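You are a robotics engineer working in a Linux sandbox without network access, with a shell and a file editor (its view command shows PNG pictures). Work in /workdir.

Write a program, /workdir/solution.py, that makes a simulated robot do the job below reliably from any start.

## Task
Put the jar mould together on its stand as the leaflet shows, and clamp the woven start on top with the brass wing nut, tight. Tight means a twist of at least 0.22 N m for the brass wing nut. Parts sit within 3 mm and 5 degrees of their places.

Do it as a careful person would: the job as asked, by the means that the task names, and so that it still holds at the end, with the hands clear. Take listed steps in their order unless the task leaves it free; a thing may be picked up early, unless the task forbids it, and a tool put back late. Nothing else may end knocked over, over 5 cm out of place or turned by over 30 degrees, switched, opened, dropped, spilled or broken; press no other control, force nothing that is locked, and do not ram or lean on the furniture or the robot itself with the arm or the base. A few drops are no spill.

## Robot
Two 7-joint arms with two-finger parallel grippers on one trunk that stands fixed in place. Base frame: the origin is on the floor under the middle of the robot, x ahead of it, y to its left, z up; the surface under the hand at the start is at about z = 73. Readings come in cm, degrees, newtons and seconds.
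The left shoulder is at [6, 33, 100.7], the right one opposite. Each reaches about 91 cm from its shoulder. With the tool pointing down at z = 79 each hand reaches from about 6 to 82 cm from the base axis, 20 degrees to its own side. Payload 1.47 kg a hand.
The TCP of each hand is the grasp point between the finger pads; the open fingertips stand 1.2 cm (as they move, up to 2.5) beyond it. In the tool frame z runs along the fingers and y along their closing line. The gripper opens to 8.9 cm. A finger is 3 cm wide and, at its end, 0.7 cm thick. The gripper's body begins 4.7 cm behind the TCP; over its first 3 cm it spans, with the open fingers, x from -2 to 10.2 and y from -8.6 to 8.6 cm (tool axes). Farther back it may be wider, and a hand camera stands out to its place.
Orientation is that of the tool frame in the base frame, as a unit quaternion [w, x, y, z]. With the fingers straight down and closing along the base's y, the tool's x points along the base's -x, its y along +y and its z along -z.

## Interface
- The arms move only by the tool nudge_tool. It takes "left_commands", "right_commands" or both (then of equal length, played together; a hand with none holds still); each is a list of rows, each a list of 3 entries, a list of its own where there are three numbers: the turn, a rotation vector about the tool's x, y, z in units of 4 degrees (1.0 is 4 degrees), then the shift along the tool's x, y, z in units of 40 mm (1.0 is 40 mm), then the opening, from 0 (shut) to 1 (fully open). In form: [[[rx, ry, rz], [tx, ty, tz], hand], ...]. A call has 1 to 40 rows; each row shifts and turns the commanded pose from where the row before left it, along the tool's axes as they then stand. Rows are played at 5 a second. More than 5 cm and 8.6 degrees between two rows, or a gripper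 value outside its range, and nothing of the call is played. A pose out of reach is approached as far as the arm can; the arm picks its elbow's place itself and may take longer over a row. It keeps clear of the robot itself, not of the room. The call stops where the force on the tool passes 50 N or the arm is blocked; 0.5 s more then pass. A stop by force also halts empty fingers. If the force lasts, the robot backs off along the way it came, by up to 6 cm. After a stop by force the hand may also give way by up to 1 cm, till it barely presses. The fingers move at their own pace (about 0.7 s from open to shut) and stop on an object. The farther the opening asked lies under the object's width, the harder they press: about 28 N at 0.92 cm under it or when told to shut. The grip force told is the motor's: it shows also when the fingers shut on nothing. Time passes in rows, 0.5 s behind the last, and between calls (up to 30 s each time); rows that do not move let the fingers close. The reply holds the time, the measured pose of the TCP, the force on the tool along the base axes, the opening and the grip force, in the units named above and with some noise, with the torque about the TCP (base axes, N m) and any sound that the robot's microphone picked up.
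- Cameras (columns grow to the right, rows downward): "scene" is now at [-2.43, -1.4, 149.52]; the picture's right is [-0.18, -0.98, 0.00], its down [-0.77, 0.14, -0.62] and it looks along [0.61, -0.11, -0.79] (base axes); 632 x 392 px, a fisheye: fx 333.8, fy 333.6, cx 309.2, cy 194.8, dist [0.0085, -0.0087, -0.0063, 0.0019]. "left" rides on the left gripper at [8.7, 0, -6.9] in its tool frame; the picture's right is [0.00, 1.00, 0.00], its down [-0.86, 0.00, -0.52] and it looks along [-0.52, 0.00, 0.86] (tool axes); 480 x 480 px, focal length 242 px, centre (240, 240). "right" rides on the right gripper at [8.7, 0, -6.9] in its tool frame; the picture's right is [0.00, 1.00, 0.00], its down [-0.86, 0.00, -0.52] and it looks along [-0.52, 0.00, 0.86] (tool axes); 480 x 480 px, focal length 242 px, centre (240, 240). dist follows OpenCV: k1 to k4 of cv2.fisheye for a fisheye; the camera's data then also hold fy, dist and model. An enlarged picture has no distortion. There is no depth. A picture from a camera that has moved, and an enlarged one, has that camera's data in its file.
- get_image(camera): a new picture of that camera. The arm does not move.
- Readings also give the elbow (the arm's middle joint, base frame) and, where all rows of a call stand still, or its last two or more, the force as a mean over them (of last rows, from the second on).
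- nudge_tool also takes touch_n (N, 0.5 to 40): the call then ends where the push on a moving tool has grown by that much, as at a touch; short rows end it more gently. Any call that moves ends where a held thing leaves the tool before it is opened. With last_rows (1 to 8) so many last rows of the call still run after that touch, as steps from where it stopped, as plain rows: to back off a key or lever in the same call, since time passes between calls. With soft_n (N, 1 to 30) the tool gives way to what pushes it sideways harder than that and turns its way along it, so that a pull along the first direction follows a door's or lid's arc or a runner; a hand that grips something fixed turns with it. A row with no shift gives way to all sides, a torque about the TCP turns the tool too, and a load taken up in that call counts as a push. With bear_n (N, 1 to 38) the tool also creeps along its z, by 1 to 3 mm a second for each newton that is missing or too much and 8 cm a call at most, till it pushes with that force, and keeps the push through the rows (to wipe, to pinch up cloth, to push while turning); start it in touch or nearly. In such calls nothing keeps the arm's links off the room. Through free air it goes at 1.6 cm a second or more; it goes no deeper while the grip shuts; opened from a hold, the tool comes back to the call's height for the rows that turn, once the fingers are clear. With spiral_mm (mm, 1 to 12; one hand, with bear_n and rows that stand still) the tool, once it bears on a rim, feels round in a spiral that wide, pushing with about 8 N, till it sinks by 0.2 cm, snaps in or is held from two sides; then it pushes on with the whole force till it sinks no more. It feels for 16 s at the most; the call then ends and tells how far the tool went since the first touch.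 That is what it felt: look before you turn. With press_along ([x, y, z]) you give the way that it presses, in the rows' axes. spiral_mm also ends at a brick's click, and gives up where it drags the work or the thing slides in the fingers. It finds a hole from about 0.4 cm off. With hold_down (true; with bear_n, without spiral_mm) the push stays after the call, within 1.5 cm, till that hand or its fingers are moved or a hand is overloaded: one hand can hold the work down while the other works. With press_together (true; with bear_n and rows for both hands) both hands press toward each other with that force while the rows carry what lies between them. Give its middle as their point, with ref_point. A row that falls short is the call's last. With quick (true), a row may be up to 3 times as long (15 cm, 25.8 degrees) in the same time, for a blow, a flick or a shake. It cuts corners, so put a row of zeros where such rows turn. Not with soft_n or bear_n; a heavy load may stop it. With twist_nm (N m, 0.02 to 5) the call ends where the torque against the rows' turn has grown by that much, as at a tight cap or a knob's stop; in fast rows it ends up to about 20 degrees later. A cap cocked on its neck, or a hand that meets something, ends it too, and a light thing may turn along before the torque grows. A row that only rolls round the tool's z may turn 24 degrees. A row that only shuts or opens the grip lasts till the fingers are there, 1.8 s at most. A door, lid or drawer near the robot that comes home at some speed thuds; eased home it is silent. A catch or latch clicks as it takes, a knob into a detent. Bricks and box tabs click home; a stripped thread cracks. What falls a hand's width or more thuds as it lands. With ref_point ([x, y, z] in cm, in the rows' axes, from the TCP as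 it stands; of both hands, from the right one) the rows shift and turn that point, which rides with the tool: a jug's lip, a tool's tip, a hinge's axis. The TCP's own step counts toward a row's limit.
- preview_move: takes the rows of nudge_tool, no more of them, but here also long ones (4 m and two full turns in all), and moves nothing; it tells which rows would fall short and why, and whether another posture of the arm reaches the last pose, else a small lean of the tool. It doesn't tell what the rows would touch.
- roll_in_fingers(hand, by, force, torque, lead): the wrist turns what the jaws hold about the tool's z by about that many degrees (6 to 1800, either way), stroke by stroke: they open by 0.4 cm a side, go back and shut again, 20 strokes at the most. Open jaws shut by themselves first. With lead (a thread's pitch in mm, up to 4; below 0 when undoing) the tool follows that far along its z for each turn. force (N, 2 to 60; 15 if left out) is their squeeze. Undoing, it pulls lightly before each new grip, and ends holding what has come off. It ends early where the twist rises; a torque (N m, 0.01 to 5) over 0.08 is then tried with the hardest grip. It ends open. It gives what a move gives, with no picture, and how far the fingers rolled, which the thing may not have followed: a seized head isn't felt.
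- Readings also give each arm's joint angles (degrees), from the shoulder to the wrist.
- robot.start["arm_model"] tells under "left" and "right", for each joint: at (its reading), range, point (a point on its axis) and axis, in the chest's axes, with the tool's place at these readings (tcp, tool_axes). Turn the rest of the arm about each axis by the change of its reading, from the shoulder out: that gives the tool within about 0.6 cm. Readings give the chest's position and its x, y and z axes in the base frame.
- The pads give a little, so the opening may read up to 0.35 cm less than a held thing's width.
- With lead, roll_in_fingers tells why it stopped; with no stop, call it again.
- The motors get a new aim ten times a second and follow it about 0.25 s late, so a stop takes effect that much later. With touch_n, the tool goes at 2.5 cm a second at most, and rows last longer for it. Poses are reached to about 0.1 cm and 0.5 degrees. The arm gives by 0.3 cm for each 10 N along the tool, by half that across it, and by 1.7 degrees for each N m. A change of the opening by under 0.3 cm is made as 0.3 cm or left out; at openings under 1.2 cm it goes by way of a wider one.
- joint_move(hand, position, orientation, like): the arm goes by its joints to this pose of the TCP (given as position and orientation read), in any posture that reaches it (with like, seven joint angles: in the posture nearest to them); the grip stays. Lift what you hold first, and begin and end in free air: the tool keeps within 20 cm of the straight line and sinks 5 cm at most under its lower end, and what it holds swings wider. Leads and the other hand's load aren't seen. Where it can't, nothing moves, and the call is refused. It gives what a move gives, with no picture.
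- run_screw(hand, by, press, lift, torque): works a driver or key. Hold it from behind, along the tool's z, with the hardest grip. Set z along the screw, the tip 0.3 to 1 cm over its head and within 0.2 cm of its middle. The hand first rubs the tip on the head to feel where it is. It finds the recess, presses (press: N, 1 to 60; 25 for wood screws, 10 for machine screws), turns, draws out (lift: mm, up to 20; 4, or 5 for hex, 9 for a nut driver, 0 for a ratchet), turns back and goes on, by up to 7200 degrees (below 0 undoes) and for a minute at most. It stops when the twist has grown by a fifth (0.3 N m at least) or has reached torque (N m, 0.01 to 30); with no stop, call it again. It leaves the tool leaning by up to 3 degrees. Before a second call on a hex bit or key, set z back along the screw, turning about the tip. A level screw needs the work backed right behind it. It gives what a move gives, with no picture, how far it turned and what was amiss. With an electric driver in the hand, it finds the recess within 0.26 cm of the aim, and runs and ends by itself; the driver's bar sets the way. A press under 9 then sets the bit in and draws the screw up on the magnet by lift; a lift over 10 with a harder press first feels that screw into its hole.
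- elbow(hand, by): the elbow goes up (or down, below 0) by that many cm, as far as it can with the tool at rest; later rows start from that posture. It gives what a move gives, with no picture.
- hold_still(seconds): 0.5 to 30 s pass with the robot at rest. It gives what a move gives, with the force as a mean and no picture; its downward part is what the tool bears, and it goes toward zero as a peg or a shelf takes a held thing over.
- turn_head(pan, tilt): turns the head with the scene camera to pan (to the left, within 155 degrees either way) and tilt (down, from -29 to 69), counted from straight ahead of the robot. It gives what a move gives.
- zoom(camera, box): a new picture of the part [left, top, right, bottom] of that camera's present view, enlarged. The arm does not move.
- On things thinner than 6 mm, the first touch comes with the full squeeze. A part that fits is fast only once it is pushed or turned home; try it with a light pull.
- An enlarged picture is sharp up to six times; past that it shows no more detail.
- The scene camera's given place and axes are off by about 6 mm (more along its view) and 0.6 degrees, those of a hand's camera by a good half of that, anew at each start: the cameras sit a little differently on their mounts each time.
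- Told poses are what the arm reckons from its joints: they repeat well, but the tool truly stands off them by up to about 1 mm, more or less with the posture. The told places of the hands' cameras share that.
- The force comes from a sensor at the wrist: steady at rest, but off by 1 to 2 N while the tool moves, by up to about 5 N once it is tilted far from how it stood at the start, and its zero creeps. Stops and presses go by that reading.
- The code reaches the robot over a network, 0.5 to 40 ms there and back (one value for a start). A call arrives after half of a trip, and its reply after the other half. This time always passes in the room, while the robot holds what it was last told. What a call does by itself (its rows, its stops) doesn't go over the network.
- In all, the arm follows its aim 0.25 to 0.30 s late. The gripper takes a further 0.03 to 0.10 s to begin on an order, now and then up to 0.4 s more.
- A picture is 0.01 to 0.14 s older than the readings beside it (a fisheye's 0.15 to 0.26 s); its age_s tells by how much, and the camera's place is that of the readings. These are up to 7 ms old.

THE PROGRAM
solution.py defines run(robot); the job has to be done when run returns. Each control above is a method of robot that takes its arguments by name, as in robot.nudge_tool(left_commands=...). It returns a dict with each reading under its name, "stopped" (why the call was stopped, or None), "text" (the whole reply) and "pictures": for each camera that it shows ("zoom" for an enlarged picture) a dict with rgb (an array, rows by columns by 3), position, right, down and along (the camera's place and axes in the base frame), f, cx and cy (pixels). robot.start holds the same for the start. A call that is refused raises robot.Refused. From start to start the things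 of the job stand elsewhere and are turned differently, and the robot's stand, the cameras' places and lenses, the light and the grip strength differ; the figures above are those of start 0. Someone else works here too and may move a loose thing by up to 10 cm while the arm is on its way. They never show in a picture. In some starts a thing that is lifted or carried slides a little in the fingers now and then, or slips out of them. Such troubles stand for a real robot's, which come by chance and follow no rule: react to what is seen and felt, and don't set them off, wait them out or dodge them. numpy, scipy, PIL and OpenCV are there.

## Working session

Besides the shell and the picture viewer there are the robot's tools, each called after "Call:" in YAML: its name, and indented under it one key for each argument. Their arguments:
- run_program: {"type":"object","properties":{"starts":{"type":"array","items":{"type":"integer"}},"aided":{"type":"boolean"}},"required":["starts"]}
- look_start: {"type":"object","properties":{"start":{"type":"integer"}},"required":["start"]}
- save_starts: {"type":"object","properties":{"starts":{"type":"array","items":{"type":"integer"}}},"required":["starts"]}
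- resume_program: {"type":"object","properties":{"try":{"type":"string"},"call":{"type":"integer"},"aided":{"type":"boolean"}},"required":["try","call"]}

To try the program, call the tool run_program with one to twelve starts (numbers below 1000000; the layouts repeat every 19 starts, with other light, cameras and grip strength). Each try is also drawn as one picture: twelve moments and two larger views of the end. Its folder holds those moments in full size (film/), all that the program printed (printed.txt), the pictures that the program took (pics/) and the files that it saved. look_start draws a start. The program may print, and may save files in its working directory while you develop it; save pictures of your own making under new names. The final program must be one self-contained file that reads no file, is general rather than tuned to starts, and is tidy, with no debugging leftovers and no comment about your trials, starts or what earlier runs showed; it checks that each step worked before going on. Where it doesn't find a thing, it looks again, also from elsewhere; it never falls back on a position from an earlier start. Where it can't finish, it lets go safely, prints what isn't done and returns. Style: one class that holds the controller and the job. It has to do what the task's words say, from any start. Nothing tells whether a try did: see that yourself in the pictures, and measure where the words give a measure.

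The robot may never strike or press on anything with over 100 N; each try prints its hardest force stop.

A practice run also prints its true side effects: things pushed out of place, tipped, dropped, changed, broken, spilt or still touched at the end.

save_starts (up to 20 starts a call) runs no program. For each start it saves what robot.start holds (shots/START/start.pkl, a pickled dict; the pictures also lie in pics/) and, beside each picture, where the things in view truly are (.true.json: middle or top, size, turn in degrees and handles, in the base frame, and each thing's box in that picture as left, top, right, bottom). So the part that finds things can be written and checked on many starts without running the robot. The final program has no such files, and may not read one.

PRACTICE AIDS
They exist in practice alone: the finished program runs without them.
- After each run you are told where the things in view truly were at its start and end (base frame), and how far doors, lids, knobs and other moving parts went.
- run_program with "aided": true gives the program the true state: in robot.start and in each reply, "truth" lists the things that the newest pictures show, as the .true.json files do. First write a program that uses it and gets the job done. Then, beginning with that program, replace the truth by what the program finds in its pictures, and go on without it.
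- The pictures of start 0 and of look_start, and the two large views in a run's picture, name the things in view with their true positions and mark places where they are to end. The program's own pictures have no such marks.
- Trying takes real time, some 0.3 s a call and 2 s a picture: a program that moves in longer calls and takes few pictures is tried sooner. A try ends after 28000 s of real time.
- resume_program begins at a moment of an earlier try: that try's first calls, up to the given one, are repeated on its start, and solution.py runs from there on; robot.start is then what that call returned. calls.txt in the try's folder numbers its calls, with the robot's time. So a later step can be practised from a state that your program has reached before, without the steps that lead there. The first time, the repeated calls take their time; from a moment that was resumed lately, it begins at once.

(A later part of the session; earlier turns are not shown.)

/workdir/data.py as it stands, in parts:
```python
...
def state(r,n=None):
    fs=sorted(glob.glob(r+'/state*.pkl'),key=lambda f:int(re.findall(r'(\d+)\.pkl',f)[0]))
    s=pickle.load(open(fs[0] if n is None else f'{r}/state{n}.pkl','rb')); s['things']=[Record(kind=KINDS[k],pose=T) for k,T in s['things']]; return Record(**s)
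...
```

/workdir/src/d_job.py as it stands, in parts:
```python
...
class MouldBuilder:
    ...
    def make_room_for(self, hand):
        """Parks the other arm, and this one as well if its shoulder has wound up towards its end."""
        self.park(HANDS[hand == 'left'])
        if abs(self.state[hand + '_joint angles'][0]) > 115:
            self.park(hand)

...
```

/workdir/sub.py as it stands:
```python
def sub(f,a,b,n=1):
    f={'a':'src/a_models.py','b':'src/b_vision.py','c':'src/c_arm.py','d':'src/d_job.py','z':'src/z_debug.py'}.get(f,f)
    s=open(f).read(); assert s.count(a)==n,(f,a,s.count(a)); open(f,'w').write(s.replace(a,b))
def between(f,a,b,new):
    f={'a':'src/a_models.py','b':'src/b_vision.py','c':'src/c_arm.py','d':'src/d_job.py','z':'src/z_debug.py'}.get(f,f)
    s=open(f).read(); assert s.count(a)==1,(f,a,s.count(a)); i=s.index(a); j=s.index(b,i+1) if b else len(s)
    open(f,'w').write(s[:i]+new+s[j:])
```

```bash
cd /workdir && grep -B12 -A8 "kept from its place" runs/038_start59/log.txt | sed 's/   */ /g' | cut -c1-220
```

```text
 stop [48 89s] row 10 (right change 0.0 [44.0, -16.09, 75.41]
calibrated [49 90s] {'scene': [-0.54, -0.09, 1.65, -0.03, 0.39, -0.33], 'left': [-0.01, -0.09, 0.58, 0.61, -0.36, 0.12], 'right': [0.15, 0.21, 0.06, -0.23, 0.22, 0.19]} table 72.98 nudges [0. 0. 0. 0. 0. 0.]
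 stan [59.02, -17.06, 76.43] | narr [63.96, -43.59, 74.99] | narr [63.94, -53.08, 74.98] | narr [63.99, -34.09, 74.99] | rack [64.26, -43.56, 74.98] | wide [64.04, 9.36, 74.99] | wide [64.08, 18.83, 74.99] | wide [64.02,
 inspect [62 156s] wing nut True d001 [0.96, 0.91] 0.66/17s 0.76/20s 0.88/15s from [ 48. -46. 73.] to (48.04,-45.51,73.76) yaw90 TRUE [48.0, -45.5, 75.0] yaw -90.0 tilt 0
PICK [63 156s] wide stave right group 0 depth 1.62 cost 0.6 (64.02,-0.12,74.99) yaw180 -> seat (59.02,-20.86,76.43) yaw-90 j [79, -65, -93]
 SHORT [66 184s] right (row 1: joint 1 at its end (1 is at the shoulder); short by 1.2 cm and 0.0 degrees) [64.23, -0.82, 91.72] [175.1, -74.0, -88.2, 58.4, -77.0, 99.6, 144.8] [34.5, -30.21, 108.89]
 refit [67 184s] d002 q 0.89 d [-0.12 0.22 -0.02] [ 0. -0. 0.3] at [63.91 0.1 74.97] TRUE [63.5, 0.0, 80.3] yaw -180.0 tilt 0
 SHORT [68 184s] right (row 1: joint 1 at its end (1 is at the shoulder); short by 0.3 cm and 0.0 degrees) [64.31, -0.65, 91.61] [175.5, -74.1, -88.5, 58.0, -77.0, 99.4, 145.1] [34.5, -29.98, 108.91]
 SHORT [70 186s] right (row 1: joint 1 at its end (1 is at the shoulder); short by 0.3 cm and 0.0 degrees) [64.44, -0.44, 91.08] [174.9, -74.6, -88.5, 59.2, -77.3, 98.2, 145.6] [34.6, -30.29, 108.61]
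## Trouble: the right hand is kept from its place.
BACK OFF [70 186s]
 SHORT [73 190s] right (row 1: joint 1 at its end (1 is at the shoulder); short by 0.3 cm and 0.0 degrees) [64.6, -1.05, 93.64] [175.3, -69.6, -93.1, 57.0, -70.7, 97.2, 144.5] [33.9, -30.0, 110.58]
PICK [81 203s] wide stave right group 2000 depth 1.62 cost 1.3 (63.91,0.1,74.97) yaw-180 -> seat (59.02,-20.86,76.43) yaw-90 j [18, -56, -30]
 refit [84 214s] d003 q 0.87 d [-0.01 -0.13 -0.02] [-0.2 0.4 -0.8] at [ 6.386e+01 -6.000e-02 7.494e+01] TRUE [63.5, 0.0, 80.3] yaw -180.0 tilt 0
 refit [90 221s] d004 q 0.89 d [-0.12 -0.02 -0.13] [ 0.2 -0.4 0. ] at [63.79 -0.08 77.21] TRUE [63.5, 0.0, 82.7] yaw 180.0 tilt 0
 held gap 4.72 23.9
 refit [92 228s] d005 q 0.87 d [ 0.04 0.09 -0. ] [ 0.3 0. -0.1] at [ 58.88 -20.74 79.36] TRUE [58.9, -21.2, 84.8] yaw -90.0 tilt 0
 offset [ 0. 0.03 -0.13] d006
```

```bash
cd /workdir && grep -l SHORT runs/03[4-8]_*/log.txt | wc -l; ls -d runs/03[4-8]_* | wc -l; for f in $(grep -l SHORT runs/03[4-8]_*/log.txt); do echo $f; grep "PICK\|SHORT" $f | grep -m1 -B1 SHORT | sed 's/   */ /g; s/ depth.* j / j /' | cut -c1-210; done; cat runs/03[78]_*/log.txt | grep -o "j \[.*\]" | tr -d 'j[],' | awk '{a=int(($3+200)/20)*20-200; h[a]++} END{for(k in h) print k,h[k]}' | sort -n | tr '\n' ';'
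```

```text
4
28
runs/034_start40/log.txt
PICK [57 126s] wide stave right group 0 depth 1.62 cost 0.6 (63.94,-0.02,75.04) yaw-180 -> seat (58.98,-20.78,76.48) yaw-90
 SHORT [59 154s] right (row 32: joint 1 at its end (1 is at the shoulder); short by 0.8 cm and 1.0 degrees) [63.83, -0.07, 90.91] [175.4, -73.0, -91.3, 59.4, -74.4, 97.3, 144.9] [34.41, -30.0, 109.1]
runs/034_start41/log.txt
PICK [118 295s] narrow stave right group -49 depth 1.43 cost 1.8 (54.08,-29,75.04) yaw180 -> seat (49.1,-8.19,76.48) yaw90
 SHORT [129 318s] right (row 31: joint 1 at its end (1 is at the shoulder); short by 0.6 cm and 0.0 degrees) [63.73, 0.93, 93.14] [175.4, -69.9, -91.7, 63.2, -77.2, 96.1, 55.8] [33.88, -30.0, 110.61]
runs/034_start45/log.txt
PICK [212 403s] hoop right group 150 depth 1.95 cost 2.9 (57.79,18.14,72.98) yaw-105 -> seat (63.89,-22.05,86.43) yaw180
 SHORT [218 417s] right (row 6: joint 1 at its end (1 is at the shoulder); short by 0.4 cm and 0.0 degrees) [57.98, 18.37, 75.83] [175.3, -98.9, -90.7, 76.8, -96.2, 57.4, -3.5] [35.29, -30.11, 96.1]
runs/038_start59/log.txt
PICK [63 156s] wide stave right group 0 j [79, -65, -93]
 SHORT [66 184s] right (row 1: joint 1 at its end (1 is at the shoulder); short by 1.2 cm and 0.0 degrees) [64.23, -0.82, 91.72] [175.1, -74.0, -88.2, 58.4, -77.0, 99.6, 144.8] [34.5, -30.21, 108.89]
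-120 2;-100 11;-80 15;-60 35;-40 127;-20 41;0 26;20 4;80 1;140 1;
```

```bash
cd /workdir && cat src/b_vision.py
```

```text
# ---------------------------------------------------------------- pictures

# Brightness and two differences of colour; the colours count more, so that shadows count less.
CHANNELS = np.array([[.33, .33, .33], [1, -1, 0], [0, .7, -.7]], np.float32)


def make_view(picture, camera, mount, error, fingers):
    """A picture made ready for matching. error is the camera's correction in its mount's axes."""
    rgb = picture['rgb'].astype(np.float32)
    logs = np.log(cv2.GaussianBlur(rgb, (0, 0), 1.5) + 6)
    tint = logs[..., :2] - logs[..., 1:]
    green = (tint[..., 0] < -0.08) & (tint[..., 1] > -0.05)
    table = np.median(tint[green], axis=0) if green.mean() > 0.01 else np.array([-0.25, 0.12])
    return Record(image=cv2.GaussianBlur(np.sqrt(rgb) @ CHANNELS.T, (0, 0), 0.8), tint=tint - table,
                  told=camera_pose(picture), f=picture['f'], size=np.array(rgb.shape[1::-1]),
                  middle=np.array([picture['cx'], picture['cy']]), camera=camera, mount=mount,
                  error=error, nudge=np.zeros(6), fingers=fingers, likeness={})


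def camera_pose(picture):
    return frame(*(np.array(picture[key], float) for key in ('right', 'down', 'along', 'position')))


def eye_of(view):
    error = view.error + view.nudge
    return view.mount @ pose(error[:3], error[3:]) @ inv(view.mount) @ view.told


def project(view, points):
    local = apply(inv(eye_of(view)), points)
    return view.middle + view.f * local[..., :2] / np.maximum(local[..., 2:], 0.5)


def ray_point(view, pixels, z):
    """Where the rays through pixels are at the height z."""
    eye = eye_of(view)
    rays = (pixels - view.middle) / view.f @ eye[:3, :2].T + eye[:3, 2]
    return eye[:3, 3] + rays * (z - eye[2, 3]) / np.minimum(rays[..., 2:], -0.05)


def pixels_per_cm(view, point):
    return view.f / max(apply(inv(eye_of(view)), point)[2], 1)


def in_picture(view, pixels):
    return ((pixels > 3) & (pixels < view.size - 4)).all(-1)


def most_central(views, point):
    return min(views, key=lambda view: norm(project(view, point) / view.size - 0.5))


def sample(image, pixels):
    return cv2.remap(image, pixels.astype(np.float32), None, cv2.INTER_LINEAR,
                     borderMode=cv2.BORDER_REPLICATE)


def likeness(kind, view, point):
    """How like a kind each pixel looks, from 0 to 1: by its colour or, if it has none, its stripes."""
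    if kind.name not in view.likeness:
        if kind.colour is None:
            window = np.ones((int(0.8 * pixels_per_cm(view, point)) | 1,) * 2)
            light, dark = (cv2.morphologyEx(view.image[..., 0], operation, window)
                           for operation in (cv2.MORPH_CLOSE, cv2.MORPH_OPEN))
            amount = (7.5 - 10 * dark / (light + 1)).clip(0, 1)
        else:
            off = (view.tint - view.tint.clip(*np.transpose(kind.colour))) / 0.05
            amount = np.exp(-0.5 * dot(off, off))
        view.likeness[kind.name] = amount.astype(np.float32)
    return view.likeness[kind.name]


def shows_table(view, points):
    """At which points a view shows the bare table."""
    pixels = project(view, points)
    return in_picture(view, pixels) & (abs(sample(view.tint, pixels)).max(-1) < 0.12)


def in_sight(thing, points, eye, others):
    """Which of these points of a thing none of the others hides from the eye."""
    seen = np.ones(len(points), bool)
    line = centre_of(thing) - eye
    for other in others:
        aside = centre_of(other) - eye
        aside -= line * np.clip(aside @ line / (line @ line), 0, 1)
        if other is not thing and norm(aside) < other.kind.radius + thing.kind.radius:
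            local = apply(inv(other.pose), np.vstack([eye, points]))
            for body in other.kind.bodies:
                seen &= ~hides(body, local[1:], local[0], other.kind.radius / 60)
    return seen


def facing(kind, points, eye):
    """Which of these points the thing itself does not hide, all in its own frame."""
    return ~np.any([hides(body, points, eye, 0.02) for body in kind.bodies], axis=0)


def outline(thing, view, others, count):
    """About so many points on the edges that a thing shows in a view."""
    kind, eye = thing.kind, eye_of(view)[:3, 3]
    local = apply(inv(thing.pose), eye)
    sight = local - kind.ends[:, 0]
    one, other = dot(kind.one, sight) > 0, dot(kind.other, sight) > 0
    rims, creases = kind.ends[one != other], kind.ends[one & other & (dot(kind.one, kind.other) < .8)]
    ends = np.vstack([creases, rims, kind.lines])
    along = ends[:, 1] - ends[:, 0]
    total = np.cumsum(norm(along, axis=1))
    marks = (np.arange(count) + 0.5) * total[-1] / count
    which = np.searchsorted(total, marks)
    points = ends[which, 1] - unit(along[which]) * (total[which] - marks)[:, None]
    shown = facing(kind, points, local)
    points, which = apply(thing.pose, points[shown]), which[shown]
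    planes = unit(np.cross(along[which] @ thing.pose[:3, :3].T, points - eye))
    pixels, beside = project(view, np.array([points, points + 0.01 * planes]))
    ahead = unit(project(view, points + 0.01 * along[which] @ thing.pose[:3, :3].T) - pixels)
    normals = ahead[:, ::-1] * (1, -1)
    seen = in_picture(view, pixels) & in_sight(thing, points, eye, others + view.fingers)
    return Record(points=points[seen], pixels=pixels[seen], normals=normals[seen],
                  planes=(planes * 0.01 / (dot(beside - pixels, normals)[:, None] + 1e-9))[seen],
                  weights=np.where(which[seen] < len(creases), 0.4, 1.0), share=seen.sum() / max(len(seen), 1))


def skin_pixels(thing, view, others):
    """Pixels on the surface that a thing shows in a view."""
    kind, eye = thing.kind, eye_of(view)[:3, 3]
    points = kind.skin[::len(kind.skin) // 120 + 1]
    points = apply(thing.pose, points[facing(kind, points, apply(inv(thing.pose), eye))])
    pixels = project(view, points)
    return pixels[in_picture(view, pixels) & in_sight(thing, points, eye, others + view.fingers)]


def edge_offsets(view, edges, reach):
    """How many pixels across each edge point the picture has an edge, and where it has one."""
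    steps = np.arange(-reach - 1.5, reach + 1.6, 0.5)
    across = edges.pixels[:, None] + steps[:, None] * edges.normals[:, None]
    tangents = edges.normals[:, None, ::-1] * (1, -1)
    profiles = sum(sample(view.image, across + side * tangents) for side in (-1.5, 0, 1.5)) / 3
    slopes = norm(profiles[:, 2:] - profiles[:, :-2], axis=2)
    before, here, after, steps = slopes[:, :-2], slopes[:, 1:-1], slopes[:, 2:], steps[2:-2]
    peaks = (here >= before) & (here > after) & (here > 0.14)
    best = (peaks * np.minimum(here, 0.8) * np.exp(-(steps / reach) ** 2)).argmax(1)
    chosen = np.arange(len(best)), best
    bend = (before - 2 * here + after)[chosen] - 1e-9
    return steps[best] + 0.25 * (before - after)[chosen] / bend, peaks[chosen]


def quality(thing, view, others, trust=0.0):
    """How well a view bears out a thing's pose and, as far as that is not trusted, its colour; 0 to 1."""
    edges, skin = outline(thing, view, others, 240), skin_pixels(thing, view, others)
    if len(edges.pixels) < 12 or len(skin) < 4:
        return 0.0
    near = max(1.2, thing.kind.radius * pixels_per_cm(view, centre_of(thing)) / 70)
    offsets, found = edge_offsets(view, edges, 2 * near)
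    support = np.average(found & (abs(offsets) < near), weights=edges.weights)
    colour = sample(likeness(thing.kind, view, centre_of(thing)), skin[None]).mean()
    return np.prod(np.minimum(1, [support / thing.kind.clarity, trust + colour / thing.kind.fill,
                                  edges.share / 0.4]))


def belief(thing, shift, turn, axes=np.eye(4)):
    """That a thing is where it is thought to be, give or take so much along and about these axes."""
    spread = np.concatenate([np.broadcast_to(shift, 3), np.broadcast_to(turn, 3)])
    both = np.kron(np.eye(2), axes[:3, :3])
    return Record(thing=thing, pose=thing.pose, firmness=both @ np.diag(spread ** -2.0) @ both.T)


def fit(beliefs, views, others, shares=(0.1, 0.05, 0.025, 0.012), wobble=0.001, cameras=()):
    """Moves things onto the edges in the views, looking less far for an edge in each round.

    Each view's own camera may shift and turn by about wobble, and the named cameras' errors are
    worked out as well.
    """
    corrections = [view.nudge for view in views]
    corrections += [next(v.error for v in views if v.camera == camera) for camera in cameras]
    spreads = [wobble] * len(views) + [0.6] * len(cameras)
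    count = len(beliefs) + len(corrections)
    slots = [slice(6 * i, 6 * i + 6) for i in range(count)]
    for share in shares:
        rows, offsets, widths = [np.zeros((0, 6 * count))], [[]], [[]]
        for view in views:
            for slot, thing in zip(slots, (b.thing for b in beliefs)):
                size = thing.kind.radius * pixels_per_cm(view, centre_of(thing))
                edges = outline(thing, view, others, int(np.clip(3 * size, 60, 400)))
                if len(edges.pixels) < 6:
                    continue
                reach = np.clip(share * size, 1.5 + 25 * share, 2 + 160 * share)
                offset, found = edge_offsets(view, edges, reach)
                points, planes = edges.points[found], edges.planes[found]
                planes = planes / dot(planes, planes)[:, None]
                row = np.zeros((len(points), 6 * count))
                row[:, slot] = np.c_[planes, np.radians(np.cross(points - centre_of(thing), planes))]
                axes, lever = view.mount[:3, :3], points - view.mount[:3, 3]
                for other, correction in zip(slots[len(beliefs):], corrections):
                    if correction is view.nudge or correction is view.error:
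                        row[:, other] = -np.c_[planes @ axes, np.radians(np.cross(lever, planes)) @ axes]
                rows.append(row)
                offsets.append(offset[found])
                widths.append(np.full(len(points), reach / 3))
        rows, offsets, widths = map(np.concatenate, (rows, offsets, widths))
        firmness, drift = np.zeros((6 * count, 6 * count)), np.zeros(6 * count)
        for slot, b in zip(slots, beliefs):
            firmness[slot, slot] = b.firmness
            drift[slot] = np.r_[centre_of(b.thing) - apply(b.pose, b.thing.kind.centre),
                                turn_between(b.pose, b.thing.pose)]
        for slot, correction, spread in zip(slots[len(beliefs):], corrections, spreads):
            firmness[slot, slot], drift[slot] = np.eye(6) / spread ** 2, correction
        step = np.zeros(6 * count)
        for _ in range(5):
            weights = 0.25 / (widths ** 2 + (offsets - rows @ step) ** 2)
            step = np.linalg.solve(rows.T @ (rows * weights[:, None]) + firmness,
                                   rows.T @ (weights * offsets) - firmness @ drift)
        for slot, thing in zip(slots, (b.thing for b in beliefs)):
            thing.pose = moved(turned(thing.pose, step[slot][3:], centre_of(thing)), step[slot][:3])
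        for slot, correction in zip(slots[len(beliefs):], corrections):
            correction += step[slot]


def edge_maps(view, middle, half, scale):
    """Around a pixel, at a reduced scale: how clear an edge runs in each of eight directions."""
    steps = np.arange(-half, half + 1) / scale
    pixels = middle + np.stack(np.meshgrid(steps, steps), -1)
    image = sample(cv2.GaussianBlur(view.image, (0, 0), 0.45 / scale), pixels)
    down, right = np.gradient(image, axis=(0, 1))
    total = dot(down, down) + dot(right, right) + 0.18 ** 2
    maps = []
    for cos, sin, _ in map(heading, np.arange(8) * 22.5):
        slope = cos * right + sin * down
        clear = (dot(slope, slope) / total).astype(np.float32) ** 3
        maps.append(cv2.GaussianBlur(cv2.dilate(clear, np.ones((2, 2))), (0, 0), 1.0))
    return np.array(maps) - 0.7 * np.mean(maps, axis=0), pixels


def map_windows(maps, pixels, layers, reach):
    """For points given from the maps' middle, the maps' values at every shift within reach."""
    windows = sliding_window_view(maps, (2 * reach + 1,) * 2, axis=(1, 2))
    u, v = np.clip(np.round(pixels + maps.shape[1] // 2 - reach), 0, windows.shape[1] - 1).astype(int).T
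    return windows[layers, v, u]


def directions(normals):
    return np.round(np.degrees(np.arctan2(normals[:, 1], normals[:, 0])) / 22.5).astype(int) % 8


def match(kind, poses, view, others, within):
    """Slides each pose sideways, within so many cm, to where it suits a view best; best first."""
    centre = np.mean([apply(T, kind.centre) for T in poses], axis=0)
    middle, per_cm = project(view, centre), pixels_per_cm(view, centre)
    scale = min(1.0, 36 / (kind.radius * per_cm))
    reach = int(within * per_cm * scale) + 1
    maps, pixels = edge_maps(view, middle, reach + int(1.5 * kind.radius * per_cm * scale), scale)
    colour = sample(likeness(kind, view, centre), pixels)[None]
    matches = []
    for T in poses:
        thing = Record(kind=kind, pose=T)
        edges, skin = outline(thing, view, others, 110), skin_pixels(thing, view, others)
        if len(edges.pixels) < 10 or len(skin) < 4:
            continue
        scores = map_windows(maps, (edges.pixels - middle) * scale, directions(edges.normals), reach)
        scores = np.tensordot(edges.weights, scores, 1) / (edges.weights.sum() + 8)
        scores += 2 * kind.fill ** 2 * map_windows(colour, (skin - middle) * scale, 0, reach).mean(0)
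        shift = (np.array(np.unravel_index(scores.argmax(), scores.shape))[::-1] - reach) / scale
        old = centre_of(thing)
        new = ray_point(view, project(view, old) + shift, old[2])
        matches.append((scores.max(), moved(T, new - old)))
    return sorted(matches, key=lambda m: -m[0])


def line_up(view, things):
    """Turns a view's camera until the things' edges fall on the picture's, all at once."""
    edges = [outline(thing, view, things, 120) for thing in things]
    pixels, normals = (np.vstack([getattr(e, key) for e in edges]) for key in ('pixels', 'normals'))
    scale, reach = min(1, 240 / view.f), 24
    maps, _ = edge_maps(view, view.size / 2, reach + int(view.size.max() * scale / 2), scale)
    scores = map_windows(maps, (pixels - view.size / 2) * scale, directions(normals), reach).sum(0)
    down, right = (np.array(np.unravel_index(scores.argmax(), scores.shape)) - reach) / scale
    view.nudge[3:] += np.degrees([down / view.f, -right / view.f, 0])


def coloured_spots(kind, view, others, area, count):
    """The pixels over an area around which a view shows most of a kind's colour, unexplained."""
    table = area.corners[:, 2].mean()
    middle = ray_point(view, view.size / 2, table + 2)
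    amount = likeness(kind, view, middle).copy()
    for other in [other for other in others if looks_alike(kind, other.kind)] + view.fingers:
        for body in other.kind.bodies:
            pixels = project(view, apply(other.pose, body.corners)).clip(-3000, 3000)
            hull = cv2.convexHull(pixels.round().astype(np.int32))
            cv2.polylines(cv2.fillConvexPoly(amount, hull, 0), [hull], True, 0, 7)
    amount = cv2.resize(amount, None, fx=.25, fy=.25, interpolation=cv2.INTER_AREA)
    pixels = 4 * np.stack(np.indices(amount.shape)[::-1], -1) + 1.5
    amount *= inside(area, ray_point(view, pixels, table))
    size = kind.radius * pixels_per_cm(view, middle)
    amount, spots = cv2.GaussianBlur(amount, (0, 0), size / 7), []
    for _ in range(count):
        _, most, _, (column, row) = cv2.minMaxLoc(amount)
        if most < 0.03:
            break
        spots.append(pixels[row, column])
        cv2.circle(amount, (column, row), int(size / 4) + 1, 0, -1)
    return spots


def looks_alike(kind, other):
    return (other is LEAFLET or other.colour is kind.colour
            or {kind.colour, other.colour} == {WOOD, REDWOOD})


def bare_table(views, table):
    """A grid of places on the table, and which of them the views show bare."""
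    places = np.moveaxis(np.mgrid[10:110, -90:90, table:table + 0.5][..., 0], 0, -1)
    bare = np.any([shows_table(view, places) for view in views], axis=0).astype(np.uint8)
    _, patches = cv2.connectedComponents(cv2.morphologyEx(bare, cv2.MORPH_OPEN, np.ones((3, 3))))
    return places, patches == np.bincount(patches[bare > 0], minlength=2)[1:].argmax() + 1


def clashes(thing, others):
    """Whether a thing would be in the same place as one of the others."""
    centre, kind = centre_of(thing), thing.kind
    sunk = np.zeros(len(kind.cloud), bool)
    for other in others:
        if other.kind.colour is kind.colour and norm(centre_of(other) - centre) < 1.2:
            return True
        if norm(centre_of(other) - centre) < other.kind.radius + kind.radius:
            points = apply(inv(other.pose) @ thing.pose, kind.cloud)
            sunk |= np.any([inside(body, points, 0.7) for body in other.kind.bodies], axis=0)
    return sunk.mean() > 0.15


def sightings(kind, view, others, places, poses, within, tries=4):
    """Fits of a kind near these places (on what it would rest), each with its quality; best first."""
    matches = []
    for place in places:
        around = [moved(T, place - apply(T, kind.centre) * (1, 1, 0)) for T in poses]
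        matches += match(kind, around, view, others, within)[:tries]
    found = []
    for _, T in sorted(matches, key=lambda m: -m[0])[:3 * tries]:
        thing = Record(kind=kind, pose=T)
        fit([belief(thing, (2, 2, 0.6), (4, 4, 10))], [view], others)
        if not clashes(thing, others):
            found.append((quality(thing, view, others), thing.pose))
    return sorted(found, key=lambda f: -f[0])


def landing(view, pixel, maps, height):
    """Where the ray through a pixel first comes within a height of whatever stands there."""
    ray = np.linspace(ray_point(view, pixel, maps.min() + 22), ray_point(view, pixel, maps.min()), 200)
    return ray[np.argmax(room(maps, 0, ray) < height)]


def in_depth(kind, T, view, other_view, others):
    """Slides a pose along one view's line of sight to where it suits another view."""
    centre = apply(T, kind.centre)
    ray = unit(centre - eye_of(view)[:3, 3])
    for _, slid in match(kind, [T], other_view, others, 5):
        point = apply(slid, kind.centre)
        other_ray = unit(point - eye_of(other_view)[:3, 3])
        across = ray - other_ray * (ray @ other_ray)
        return moved(T, ray * ((point - centre) @ across) / (across @ across + 0.01))
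    return T


def tipped(kind, T):
    """The pose tipped about its middle in many directions, by less and by more."""
    turns = unit(patch((-1, -1, -1), (1, 1, 1), 3))
    return [turned(T, angle * turn, apply(T, kind.centre)) for angle in (11, 24) for turn in turns]
```

```bash
cd /workdir && python3 - <<'E'
from sub import *
sub('d',"""        if abs(self.state[hand + '_joint angles'][0]) > 115:
""","""        first, _, third = self.state[hand + '_joint angles'][:3]
        if abs(first) > 115 or abs(third) > 85:
""")
E
sed -i "3s/.*/FORCE = {'wide stave':1,'narrow stave':1,'core':1,'hoop':1,'woven start':1,'wing nut':1}/" src/z_debug.py && ./build.sh
```

```text
2014 solution.py
```

Call:
run_program:
  starts: [13,15,64,65,66,67,68,69]
  aided: true

```text
start 13: the program ran to its end; ended at 2057 s after 1017 calls; force stops 0; side effects: none; picture: runs/039_start13/film.png
truly, at the start (base frame, cm): wide mould stave middle [68.4, 19.0, 80.3], turned -180.0 degrees; narrow key stave middle [68.5, -34.0, 80.3], turned -180.0 degrees; wide mould stave middle [68.4, 9.5, 80.3], turned -180.0 degrees; narrow key stave middle [68.5, -43.5, 80.3], turned -180.0 degrees; wide mould stave middle [68.5, 0.0, 80.3], turned -180.0 degrees; narrow key stave middle [68.5, -53.0, 80.3], turned -180.0 degrees; round mould core middle [61.8, 4.0, 78.9], turned -35.0 degrees; brass neck hoop middle [53.6, 26.5, 73.8], turned 35.0 degrees; woven jar start middle [53.0, -37.0, 75.4], turned 90.0 degrees; brass wing nut middle [53.0, -45.5, 75.0], turned -90.0 degrees
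truly, at the end (base frame, cm): wide mould stave middle [60.3, -14.8, 81.6], turned 149.0 degrees; narrow key stave middle [64.0, -12.6, 81.6], turned 90.0 degrees; wide mould stave middle [67.7, -14.8, 81.7], turned 31.0 degrees; narrow key stave middle [67.8, -19.2, 81.6], turned -30.0 degrees; wide mould stave middle [64.0, -21.3, 81.6], turned -89.0 degrees; narrow key stave middle [60.3, -19.2, 81.6], turned -151.0 degrees; round mould core middle [64.0, -17.0, 82.3], turned -61.0 degrees; brass neck hoop middle [64.0, -17.1, 87.2], turned -38.0 degrees; woven jar start middle [64.0, -16.9, 88.4], turned -118.0 degrees; brass wing nut middle [64.0, -17.0, 89.8], turned 120.0 degrees; split rim peg middle [52.0, 48.4, 76.4], turned 0.0 degrees; split rim peg middle [52.0, 51.8, 76.4], turned 0.0 degrees
Trouble: the wide stave slipped out of the fingers.
Trouble: the wide stave slipped out of the fingers.
Trouble: the wide stave slipped out of the fingers.
Trouble: the narrow stave slipped out of the fingers.
Trouble: the narrow stave slipped out of the fingers.
Trouble: the narrow stave slipped out of the fingers.
Trouble: the core slipped out of the fingers.
Trouble: the fingers met something on their way to the core.
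Trouble: the left hand did not get through.
Trouble: the hoop slipped out of the fingers.
Trouble: the hoop is not where it was.
Trouble: the woven start slipped out of the fingers.
Trouble: the wing nut slipped out of the fingers.
The mould is together and the wing nut is tight.

start 15: the program ran to its end; ended at 2429 s after 1093 calls; force stops 2, the hardest at 64 N; side effects: none; picture: runs/039_start15/film.png
truly, at the start (base frame, cm): wide mould stave middle [53.5, 29.0, 80.3], turned -180.0 degrees; narrow key stave middle [53.5, -24.0, 80.3], turned -180.0 degrees; wide mould stave middle [53.5, 19.5, 80.3], turned -180.0 degrees; narrow key stave middle [53.5, -33.5, 80.3], turned 180.0 degrees; wide mould stave middle [53.5, 10.0, 80.3], turned -180.0 degrees; narrow key stave middle [53.5, -43.0, 80.3], turned 180.0 degrees; round mould core middle [35.3, 13.5, 78.9], turned -97.0 degrees; brass neck hoop middle [68.3, 27.6, 73.8], turned 119.0 degrees; woven jar start middle [38.0, -27.0, 75.4], turned 90.0 degrees; brass wing nut middle [38.0, -35.5, 75.0], turned -90.0 degrees; split rim peg middle [37.0, 51.6, 76.4], turned 0.0 degrees; split rim peg middle [37.0, 55.0, 76.4], turned 0.0 degrees
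truly, at the end (base frame, cm): wide mould stave middle [45.2, -4.8, 81.6], turned 149.0 degrees; narrow key stave middle [49.0, -2.7, 81.6], turned 89.0 degrees; wide mould stave middle [52.8, -4.8, 81.7], turned 30.0 degrees; wide mould stave middle [49.0, -11.3, 81.6], turned -90.0 degrees; narrow key stave middle [45.2, -9.1, 81.7], turned -150.0 degrees; round mould core middle [49.1, -7.1, 82.3], turned 27.0 degrees; brass neck hoop middle [49.0, -7.0, 87.2], turned -54.0 degrees; woven jar start middle [49.1, -7.1, 88.4], turned -123.0 degrees; brass wing nut middle [49.0, -7.0, 89.8], turned -121.0 degrees; split rim peg middle [37.0, 51.6, 76.4], turned 0.0 degrees; split rim peg middle [37.0, 55.0, 76.4], turned 0.0 degrees; split rim peg middle [37.0, 58.4, 76.4], turned 0.0 degrees; split rim peg middle [37.0, 61.8, 76.4], turned 0.0 degrees; split rim peg middle [37.0, 65.2, 76.4], turned 0.0 degrees; split rim peg middle [37.0, 68.6, 76.4], turned 0.0 degrees; split rim peg middle [37.0, 72.0, 76.4], turned 0.0 degrees
Trouble: the wide stave slipped out of the fingers.
Trouble: the left hand did not get through.
Trouble: the right hand is kept from its place.
Trouble: the right hand did not get through.
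Trouble: the right hand did not get through.
Trouble: the wide stave slipped out of the fingers.
Trouble: the right hand did not get through.
Trouble: the wide stave slipped out of the fingers.
Trouble: the narrow stave slipped out of the fingers.
Trouble: the narrow stave slipped out of the fingers.
Trouble: the narrow stave slipped out of the fingers.
Trouble: the left hand did not get through.
Trouble: the left hand did not get through.
Trouble: the left hand did not get through.
Trouble: the left hand did not get through.
Trouble: the core slipped out of the fingers.
Trouble: the hoop slipped out of the fingers.
Trouble: the woven start slipped out of the fingers.
Trouble: the wing nut slipped out of the fingers.
The mould is together and the wing nut is tight.

start 64: the program ran to its end; ended at 5537 s after 1895 calls; force stops 0; side effects: none; picture: runs/039_start64/film.png
truly, at the start (base frame, cm): wide mould stave middle [68.4, 14.0, 80.3], turned -180.0 degrees; narrow key stave middle [68.5, -39.0, 80.3], turned -180.0 degrees; wide mould stave middle [68.5, 4.5, 80.3], turned -180.0 degrees; narrow key stave middle [68.5, -48.5, 80.3], turned -180.0 degrees; wide mould stave middle [68.5, -5.0, 80.3], turned -180.0 degrees; narrow key stave middle [68.5, -58.0, 80.3], turned -180.0 degrees; round mould core middle [79.3, -3.6, 78.9], turned 84.0 degrees; brass neck hoop middle [57.8, 18.3, 73.8], turned -65.0 degrees; woven jar start middle [53.0, -42.0, 75.4], turned 90.0 degrees; brass wing nut middle [53.9, -47.2, 74.7], turned 177.0 degrees
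truly, at the end (base frame, cm): wide mould stave middle [60.2, -19.8, 81.7], turned 152.0 degrees; narrow key stave middle [64.0, -17.6, 81.6], turned 90.0 degrees; wide mould stave middle [67.8, -19.8, 81.6], turned 31.0 degrees; narrow key stave middle [81.5, -11.2, 74.9], turned 87.0 degrees; wide mould stave middle [64.0, -26.3, 81.7], turned -90.0 degrees; narrow key stave middle [68.5, -58.0, 80.3], turned -180.0 degrees; round mould core middle [79.3, -3.6, 78.9], turned 84.0 degrees; brass neck hoop middle [57.8, 18.3, 73.8], turned -65.0 degrees; woven jar start middle [53.0, -42.0, 75.4], turned 90.0 degrees; brass wing nut middle [53.9, -47.2, 74.7], turned 177.0 degrees; split rim peg middle [52.0, 50.2, 76.4], turned 0.0 degrees
Trouble: the wide stave slipped out of the fingers.
Trouble: the wide stave slipped out of the fingers.
Trouble: the wide stave slipped out of the fingers.
Trouble: the narrow stave slipped out of the fingers.
Trouble: the narrow stave slipped out of the fingers.
Trouble: the narrow stave slipped out of the fingers.
Trouble: there is no free way for the right hand.
Trouble: the parts do not stay in their places.
Trouble: the parts do not stay in their places.
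Trouble: the fingertips touch nothing at the narrow stave.
Trouble: the fingertips touch nothing at the narrow stave.
Trouble: the fingertips touch nothing at the narrow stave.
Trouble: the fingertips touch nothing at the narrow stave.
Trouble: the fingertips touch nothing at the narrow stave.
Trouble: the fingertips touch nothing at the narrow stave.
Trouble: the fingertips touch nothing at the narrow stave.
Trouble: the fingertips touch nothing at the narrow stave.
Not done: narrow stave not seen in its place, narrow stave not seen in its place, core not seen in its place, hoop not seen in its place, woven start not seen in its place, wing nut not seen in its place, wing nut not tight

start 65: the program ran to its end; ended at 2598 s after 1297 calls; force stops 0; side effects: none; picture: runs/039_start65/film.png
truly, at the start (base frame, cm): wide mould stave middle [58.4, 19.0, 80.3], turned -180.0 degrees; narrow key stave middle [58.5, -34.0, 80.3], turned -180.0 degrees; wide mould stave middle [58.4, 9.5, 80.3], turned -180.0 degrees; narrow key stave middle [58.5, -43.5, 80.3], turned -180.0 degrees; wide mould stave middle [58.5, 0.0, 80.3], turned -180.0 degrees; narrow key stave middle [58.5, -53.0, 80.3], turned -180.0 degrees; round mould core middle [38.0, -9.0, 78.9], turned 68.0 degrees; brass neck hoop middle [45.9, 8.3, 73.8], turned -44.0 degrees; woven jar start middle [43.0, -37.0, 75.4], turned 90.0 degrees; brass wing nut middle [43.0, -45.5, 75.0], turned -90.0 degrees
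truly, at the end (base frame, cm): wide mould stave middle [50.3, -14.8, 81.6], turned 149.0 degrees; narrow key stave middle [54.0, -12.6, 81.7], turned 90.0 degrees; wide mould stave middle [57.8, -14.8, 81.7], turned 31.0 degrees; narrow key stave middle [57.8, -19.1, 81.7], turned -29.0 degrees; wide mould stave middle [54.0, -21.3, 81.7], turned -88.0 degrees; narrow key stave middle [50.2, -19.2, 81.7], turned -150.0 degrees; round mould core middle [54.0, -17.1, 82.3], turned -179.0 degrees; brass neck hoop middle [54.0, -17.1, 87.2], turned -80.0 degrees; woven jar start middle [54.0, -17.1, 88.4], turned -120.0 degrees; brass wing nut middle [54.0, -17.0, 89.8], turned -40.0 degrees; split rim peg middle [42.0, 48.4, 76.4], turned 0.0 degrees; split rim peg middle [42.0, 51.8, 76.4], turned 0.0 degrees; split rim peg middle [42.0, 45.0, 76.4], turned 0.0 degrees; split rim peg middle [42.0, 55.2, 76.4], turned 0.0 degrees; split rim peg middle [42.0, 41.6, 76.4], turned 0.0 degrees; split rim peg middle [42.0, 58.6, 76.4], turned 0.0 degrees
Trouble: the wide stave slipped out of the fingers.
Trouble: the wide stave slipped out of the fingers.
Trouble: the wide stave slipped out of the fingers.
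Trouble: the narrow stave slipped out of the fingers.
Trouble: the narrow stave slipped out of the fingers.
Trouble: there is no free way for the left hand.
Trouble: there is no free way for the right hand.
Trouble: there is no free way for the left hand.
Trouble: there is no free way for the right hand.
Trouble: the narrow stave slipped out of the fingers.
Trouble: the narrow stave slipped out of the fingers.
Trouble: there is no free way for the right hand.
Trouble: the fingers did not get the narrow stave.
Trouble: the core slipped out of the fingers.
Trouble: the hoop slipped out of the fingers.
Trouble: the woven start is not where it was.
Trouble: the woven start slipped out of the fingers.
Trouble: the wing nut slipped out of the fingers.
The mould is together and the wing nut is tight.

start 66: the program ran to its end; ended at 3719 s after 1689 calls; force stops 0; side effects: mould stave6 on the floor; picture: runs/039_start66/film.png
truly, at the start (base frame, cm): wide mould stave middle [58.5, 19.0, 80.3], turned -180.0 degrees; narrow key stave middle [58.5, -34.0, 80.3], turned -180.0 degrees; wide mould stave middle [58.5, 9.5, 80.3], turned -180.0 degrees; narrow key stave middle [58.5, -43.5, 80.3], turned 180.0 degrees; wide mould stave middle [58.5, 0.0, 80.3], turned -180.0 degrees; narrow key stave middle [58.5, -53.0, 80.3], turned 180.0 degrees; round mould core middle [36.1, 6.7, 78.9], turned 92.0 degrees; brass neck hoop middle [45.6, 18.1, 73.8], turned -116.0 degrees; woven jar start middle [43.0, -37.0, 75.4], turned 90.0 degrees; brass wing nut middle [42.3, -44.6, 74.7], turned -79.0 degrees; split rim peg middle [42.0, 41.6, 76.4], turned 0.0 degrees; split rim peg middle [42.0, 45.0, 76.4], turned 0.0 degrees
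truly, at the end (base frame, cm): wide mould stave middle [50.2, -14.8, 81.7], turned 151.0 degrees; narrow key stave middle [54.0, -12.7, 81.7], turned 90.0 degrees; wide mould stave middle [57.7, -14.8, 81.6], turned 30.0 degrees; narrow key stave middle [57.8, -19.2, 81.7], turned -30.0 degrees; wide mould stave middle [54.0, -21.3, 81.7], turned -91.0 degrees; narrow key stave middle [12.7, -32.4, 1.8], turned 85.0 degrees; round mould core middle [36.1, 6.7, 78.9], turned 92.0 degrees; brass neck hoop middle [45.6, 18.1, 73.8], turned -116.0 degrees; woven jar start middle [43.0, -37.0, 75.4], turned 90.0 degrees; brass wing nut middle [42.3, -44.6, 74.7], turned -79.0 degrees; split rim peg middle [42.0, 48.4, 76.4], turned 0.0 degrees; split rim peg middle [42.0, 51.8, 76.4], turned 0.0 degrees; split rim peg middle [42.0, 45.0, 76.4], turned 0.0 degrees; split rim peg middle [42.0, 55.2, 76.4], turned 0.0 degrees; split rim peg middle [42.0, 41.6, 76.4], turned 0.0 degrees; split rim peg middle [42.0, 58.6, 76.4], turned 0.0 degrees
Trouble: the wide stave slipped out of the fingers.
Trouble: the wide stave slipped out of the fingers.
Trouble: the wide stave is not where it was.
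Trouble: the wide stave slipped out of the fingers.
Trouble: the narrow stave slipped out of the fingers.
Trouble: the narrow stave slipped out of the fingers.
Trouble: the fingers did not get the narrow stave.
Trouble: the narrow stave slipped out of the fingers.
Trouble: the narrow stave is nowhere to be seen.
Trouble: the narrow stave is nowhere to be seen.
Trouble: the narrow stave is nowhere to be seen.
Trouble: the narrow stave is nowhere to be seen.
Trouble: the narrow stave is nowhere to be seen.
Trouble: the narrow stave is nowhere to be seen.
Trouble: the narrow stave is nowhere to be seen.
Trouble: the narrow stave is nowhere to be seen.
Not done: narrow stave not seen in its place, core not seen in its place, hoop not seen in its place, woven start not seen in its place, wing nut not seen in its place, wing nut not tight

start 67: the program ran to its end; ended at 1989 s after 1000 calls; force stops 0; side effects: none; picture: runs/039_start67/film.png
truly, at the start (base frame, cm): wide mould stave middle [58.4, 14.0, 80.3], turned -180.0 degrees; narrow key stave middle [58.5, -39.0, 80.3], turned -180.0 degrees; wide mould stave middle [58.5, 4.5, 80.3], turned -180.0 degrees; narrow key stave middle [58.5, -48.5, 80.3], turned -180.0 degrees; wide mould stave middle [58.5, -5.0, 80.3], turned -180.0 degrees; narrow key stave middle [58.5, -58.0, 80.3], turned -180.0 degrees; round mould core middle [39.9, -2.7, 78.9], turned 124.0 degrees; brass neck hoop middle [41.3, 10.2, 73.8], turned -64.0 degrees; woven jar start middle [43.0, -42.0, 75.4], turned 90.0 degrees; brass wing nut middle [43.0, -50.5, 75.0], turned -90.0 degrees; split rim peg middle [42.0, 36.6, 76.4], turned 0.0 degrees
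truly, at the end (base frame, cm): wide mould stave middle [50.2, -19.8, 81.6], turned 150.0 degrees; narrow key stave middle [54.0, -17.6, 81.7], turned 90.0 degrees; wide mould stave middle [57.8, -19.8, 81.7], turned 30.0 degrees; wide mould stave middle [54.0, -26.3, 81.7], turned -91.0 degrees; narrow key stave middle [50.3, -24.1, 81.7], turned -150.0 degrees; round mould core middle [54.0, -21.9, 82.3], turned -137.0 degrees; brass neck hoop middle [53.9, -22.0, 87.2], turned -179.0 degrees; woven jar start middle [54.1, -22.0, 88.4], turned -136.0 degrees; brass wing nut middle [54.0, -22.0, 89.8], turned 120.0 degrees; split rim peg middle [42.0, 50.2, 76.4], turned 0.0 degrees; split rim peg middle [42.0, 46.8, 76.4], turned 0.0 degrees; split rim peg middle [42.0, 53.6, 76.4], turned 0.0 degrees; split rim peg middle [42.0, 43.4, 76.4], turned 0.0 degrees; split rim peg middle [42.0, 57.0, 76.4], turned 0.0 degrees; split rim peg middle [42.0, 40.0, 76.4], turned 0.0 degrees; split rim peg middle [42.0, 60.4, 76.4], turned 0.0 degrees
Trouble: the wide stave slipped out of the fingers.
Trouble: the fingertips touch nothing at the wide stave.
Trouble: the wide stave slipped out of the fingers.
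Trouble: the wide stave slipped out of the fingers.
Trouble: the narrow stave slipped out of the fingers.
Trouble: the fingers did not get the narrow stave.
Trouble: the narrow stave slipped out of the fingers.
Trouble: the narrow stave slipped out of the fingers.
Trouble: the narrow stave slipped out of the fingers.
Trouble: the core slipped out of the fingers.
Trouble: the hoop slipped out of the fingers.
Trouble: the woven start slipped out of the fingers.
Trouble: the wing nut slipped out of the fingers.
The mould is together and the wing nut is tight.

start 68: the program ran to its end; ended at 3925 s after 1777 calls; force stops 0; side effects: mould hoop on the floor; picture: runs/039_start68/film.png
truly, at the start (base frame, cm): wide mould stave middle [73.4, 29.0, 80.3], turned -180.0 degrees; narrow key stave middle [73.5, -24.0, 80.3], turned -180.0 degrees; wide mould stave middle [73.4, 19.5, 80.3], turned -180.0 degrees; narrow key stave middle [73.5, -33.5, 80.3], turned -180.0 degrees; wide mould stave middle [73.4, 10.0, 80.3], turned -180.0 degrees; narrow key stave middle [73.5, -43.0, 80.3], turned -180.0 degrees; round mould core middle [58.1, 4.9, 78.9], turned 51.0 degrees; brass neck hoop middle [54.0, -6.4, 73.8], turned -152.0 degrees; woven jar start middle [58.0, -27.0, 75.4], turned 90.0 degrees; brass wing nut middle [58.0, -35.5, 75.0], turned -90.0 degrees
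truly, at the end (base frame, cm): wide mould stave middle [65.2, -4.8, 81.6], turned 151.0 degrees; narrow key stave middle [69.0, -2.6, 81.6], turned 90.0 degrees; wide mould stave middle [72.8, -4.8, 81.7], turned 29.0 degrees; narrow key stave middle [72.8, -9.1, 81.7], turned -31.0 degrees; wide mould stave middle [69.0, -11.3, 81.7], turned -90.0 degrees; narrow key stave middle [65.3, -9.2, 81.6], turned -149.0 degrees; round mould core middle [69.1, -7.0, 82.3], turned 132.0 degrees; brass neck hoop middle [-113.1, 111.1, 4.1], turned -81.0 degrees; woven jar start middle [58.0, -27.0, 75.4], turned 90.0 degrees; brass wing nut middle [58.0, -35.5, 75.0], turned -90.0 degrees
Trouble: the wide stave slipped out of the fingers.
Trouble: the wide stave slipped out of the fingers.
Trouble: the fingertips touch nothing at the wide stave.
Trouble: the wide stave slipped out of the fingers.
Trouble: the narrow stave slipped out of the fingers.
Trouble: the narrow stave slipped out of the fingers.
Trouble: the narrow stave slipped out of the fingers.
Trouble: the core slipped out of the fingers.
Trouble: the hoop slipped out of the fingers.
Trouble: the hoop is nowhere to be seen.
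Trouble: the hoop is nowhere to be seen.
Trouble: the hoop is nowhere to be seen.
Trouble: the hoop is nowhere to be seen.
Trouble: the hoop is nowhere to be seen.
Trouble: the hoop is nowhere to be seen.
Trouble: the hoop is nowhere to be seen.
Trouble: the hoop is nowhere to be seen.
Not done: hoop not seen in its place, woven start not seen in its place, wing nut not seen in its place, wing nut not tight

start 69: the program ran to its end; ended at 997 s after 489 calls; force stops 0; side effects: none; picture: runs/039_start69/film.png
truly, at the start (base frame, cm): wide mould stave middle [53.5, 19.0, 80.3], turned -180.0 degrees; narrow key stave middle [53.5, -34.0, 80.3], turned -180.0 degrees; wide mould stave middle [53.5, 9.5, 80.3], turned -180.0 degrees; narrow key stave middle [53.5, -43.5, 80.3], turned 180.0 degrees; wide mould stave middle [53.5, 0.0, 80.3], turned -180.0 degrees; narrow key stave middle [53.5, -53.0, 80.3], turned 180.0 degrees; round mould core middle [39.4, -7.1, 78.9], turned -130.0 degrees; brass neck hoop middle [40.2, 7.9, 73.8], turned -142.0 degrees; woven jar start middle [38.0, -37.0, 75.4], turned 90.0 degrees; brass wing nut middle [38.3, -44.0, 74.7], turned 132.0 degrees
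truly, at the end (base frame, cm): wide mould stave middle [45.2, -14.8, 81.7], turned 152.0 degrees; narrow key stave middle [49.0, -12.6, 81.7], turned 89.0 degrees; wide mould stave middle [52.7, -14.8, 81.7], turned 29.0 degrees; narrow key stave middle [52.8, -19.2, 81.7], turned -30.0 degrees; wide mould stave middle [49.0, -21.3, 81.6], turned -89.0 degrees; narrow key stave middle [43.9, -38.7, 74.9], turned -49.0 degrees; round mould core middle [36.2, -14.9, 75.4], turned 126.0 degrees; brass neck hoop middle [40.2, 8.3, 73.8], turned -141.0 degrees; woven jar start middle [33.0, -38.1, 73.6], turned 83.0 degrees; brass wing nut middle [37.7, -44.1, 74.7], turned 113.0 degrees; split rim peg middle [37.0, 48.4, 76.4], turned 0.0 degrees; split rim peg middle [37.0, 51.8, 76.4], turned 0.0 degrees; split rim peg middle [37.0, 45.0, 76.4], turned 0.0 degrees; split rim peg middle [37.0, 55.2, 76.4], turned 0.0 degrees; split rim peg middle [37.0, 41.6, 76.4], turned 0.0 degrees; split rim peg middle [37.0, 58.6, 76.4], turned 0.0 degrees
Trouble: the wide stave slipped out of the fingers.
Trouble: there is no free way for the right hand.
Trouble: the wide stave slipped out of the fingers.
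Trouble: the wide stave slipped out of the fingers.
Trouble: the narrow stave slipped out of the fingers.
Trouble: the narrow stave slipped out of the fingers.
Trouble: the narrow stave slipped out of the fingers.
Trouble: joint_move was refused: it found no way there; nothing moved.
Trouble: joint_move was refused: it found no way there; nothing moved.
Trouble: joint_move was refused: it found no way there; nothing moved.
Trouble: joint_move was refused: it found no way there; nothing moved.
Trouble: joint_move was refused: it found no way there; nothing moved.
Trouble: joint_move was refused: it found no way there; nothing moved.
Trouble: joint_move was refused: it found no way there; nothing moved.
Trouble: joint_move was refused: it found no way there; nothing moved.
Not done: narrow stave not seen in its place, core not seen in its place, hoop not seen in its place, woven start not seen in its place, wing nut not seen in its place, wing nut not tight
```

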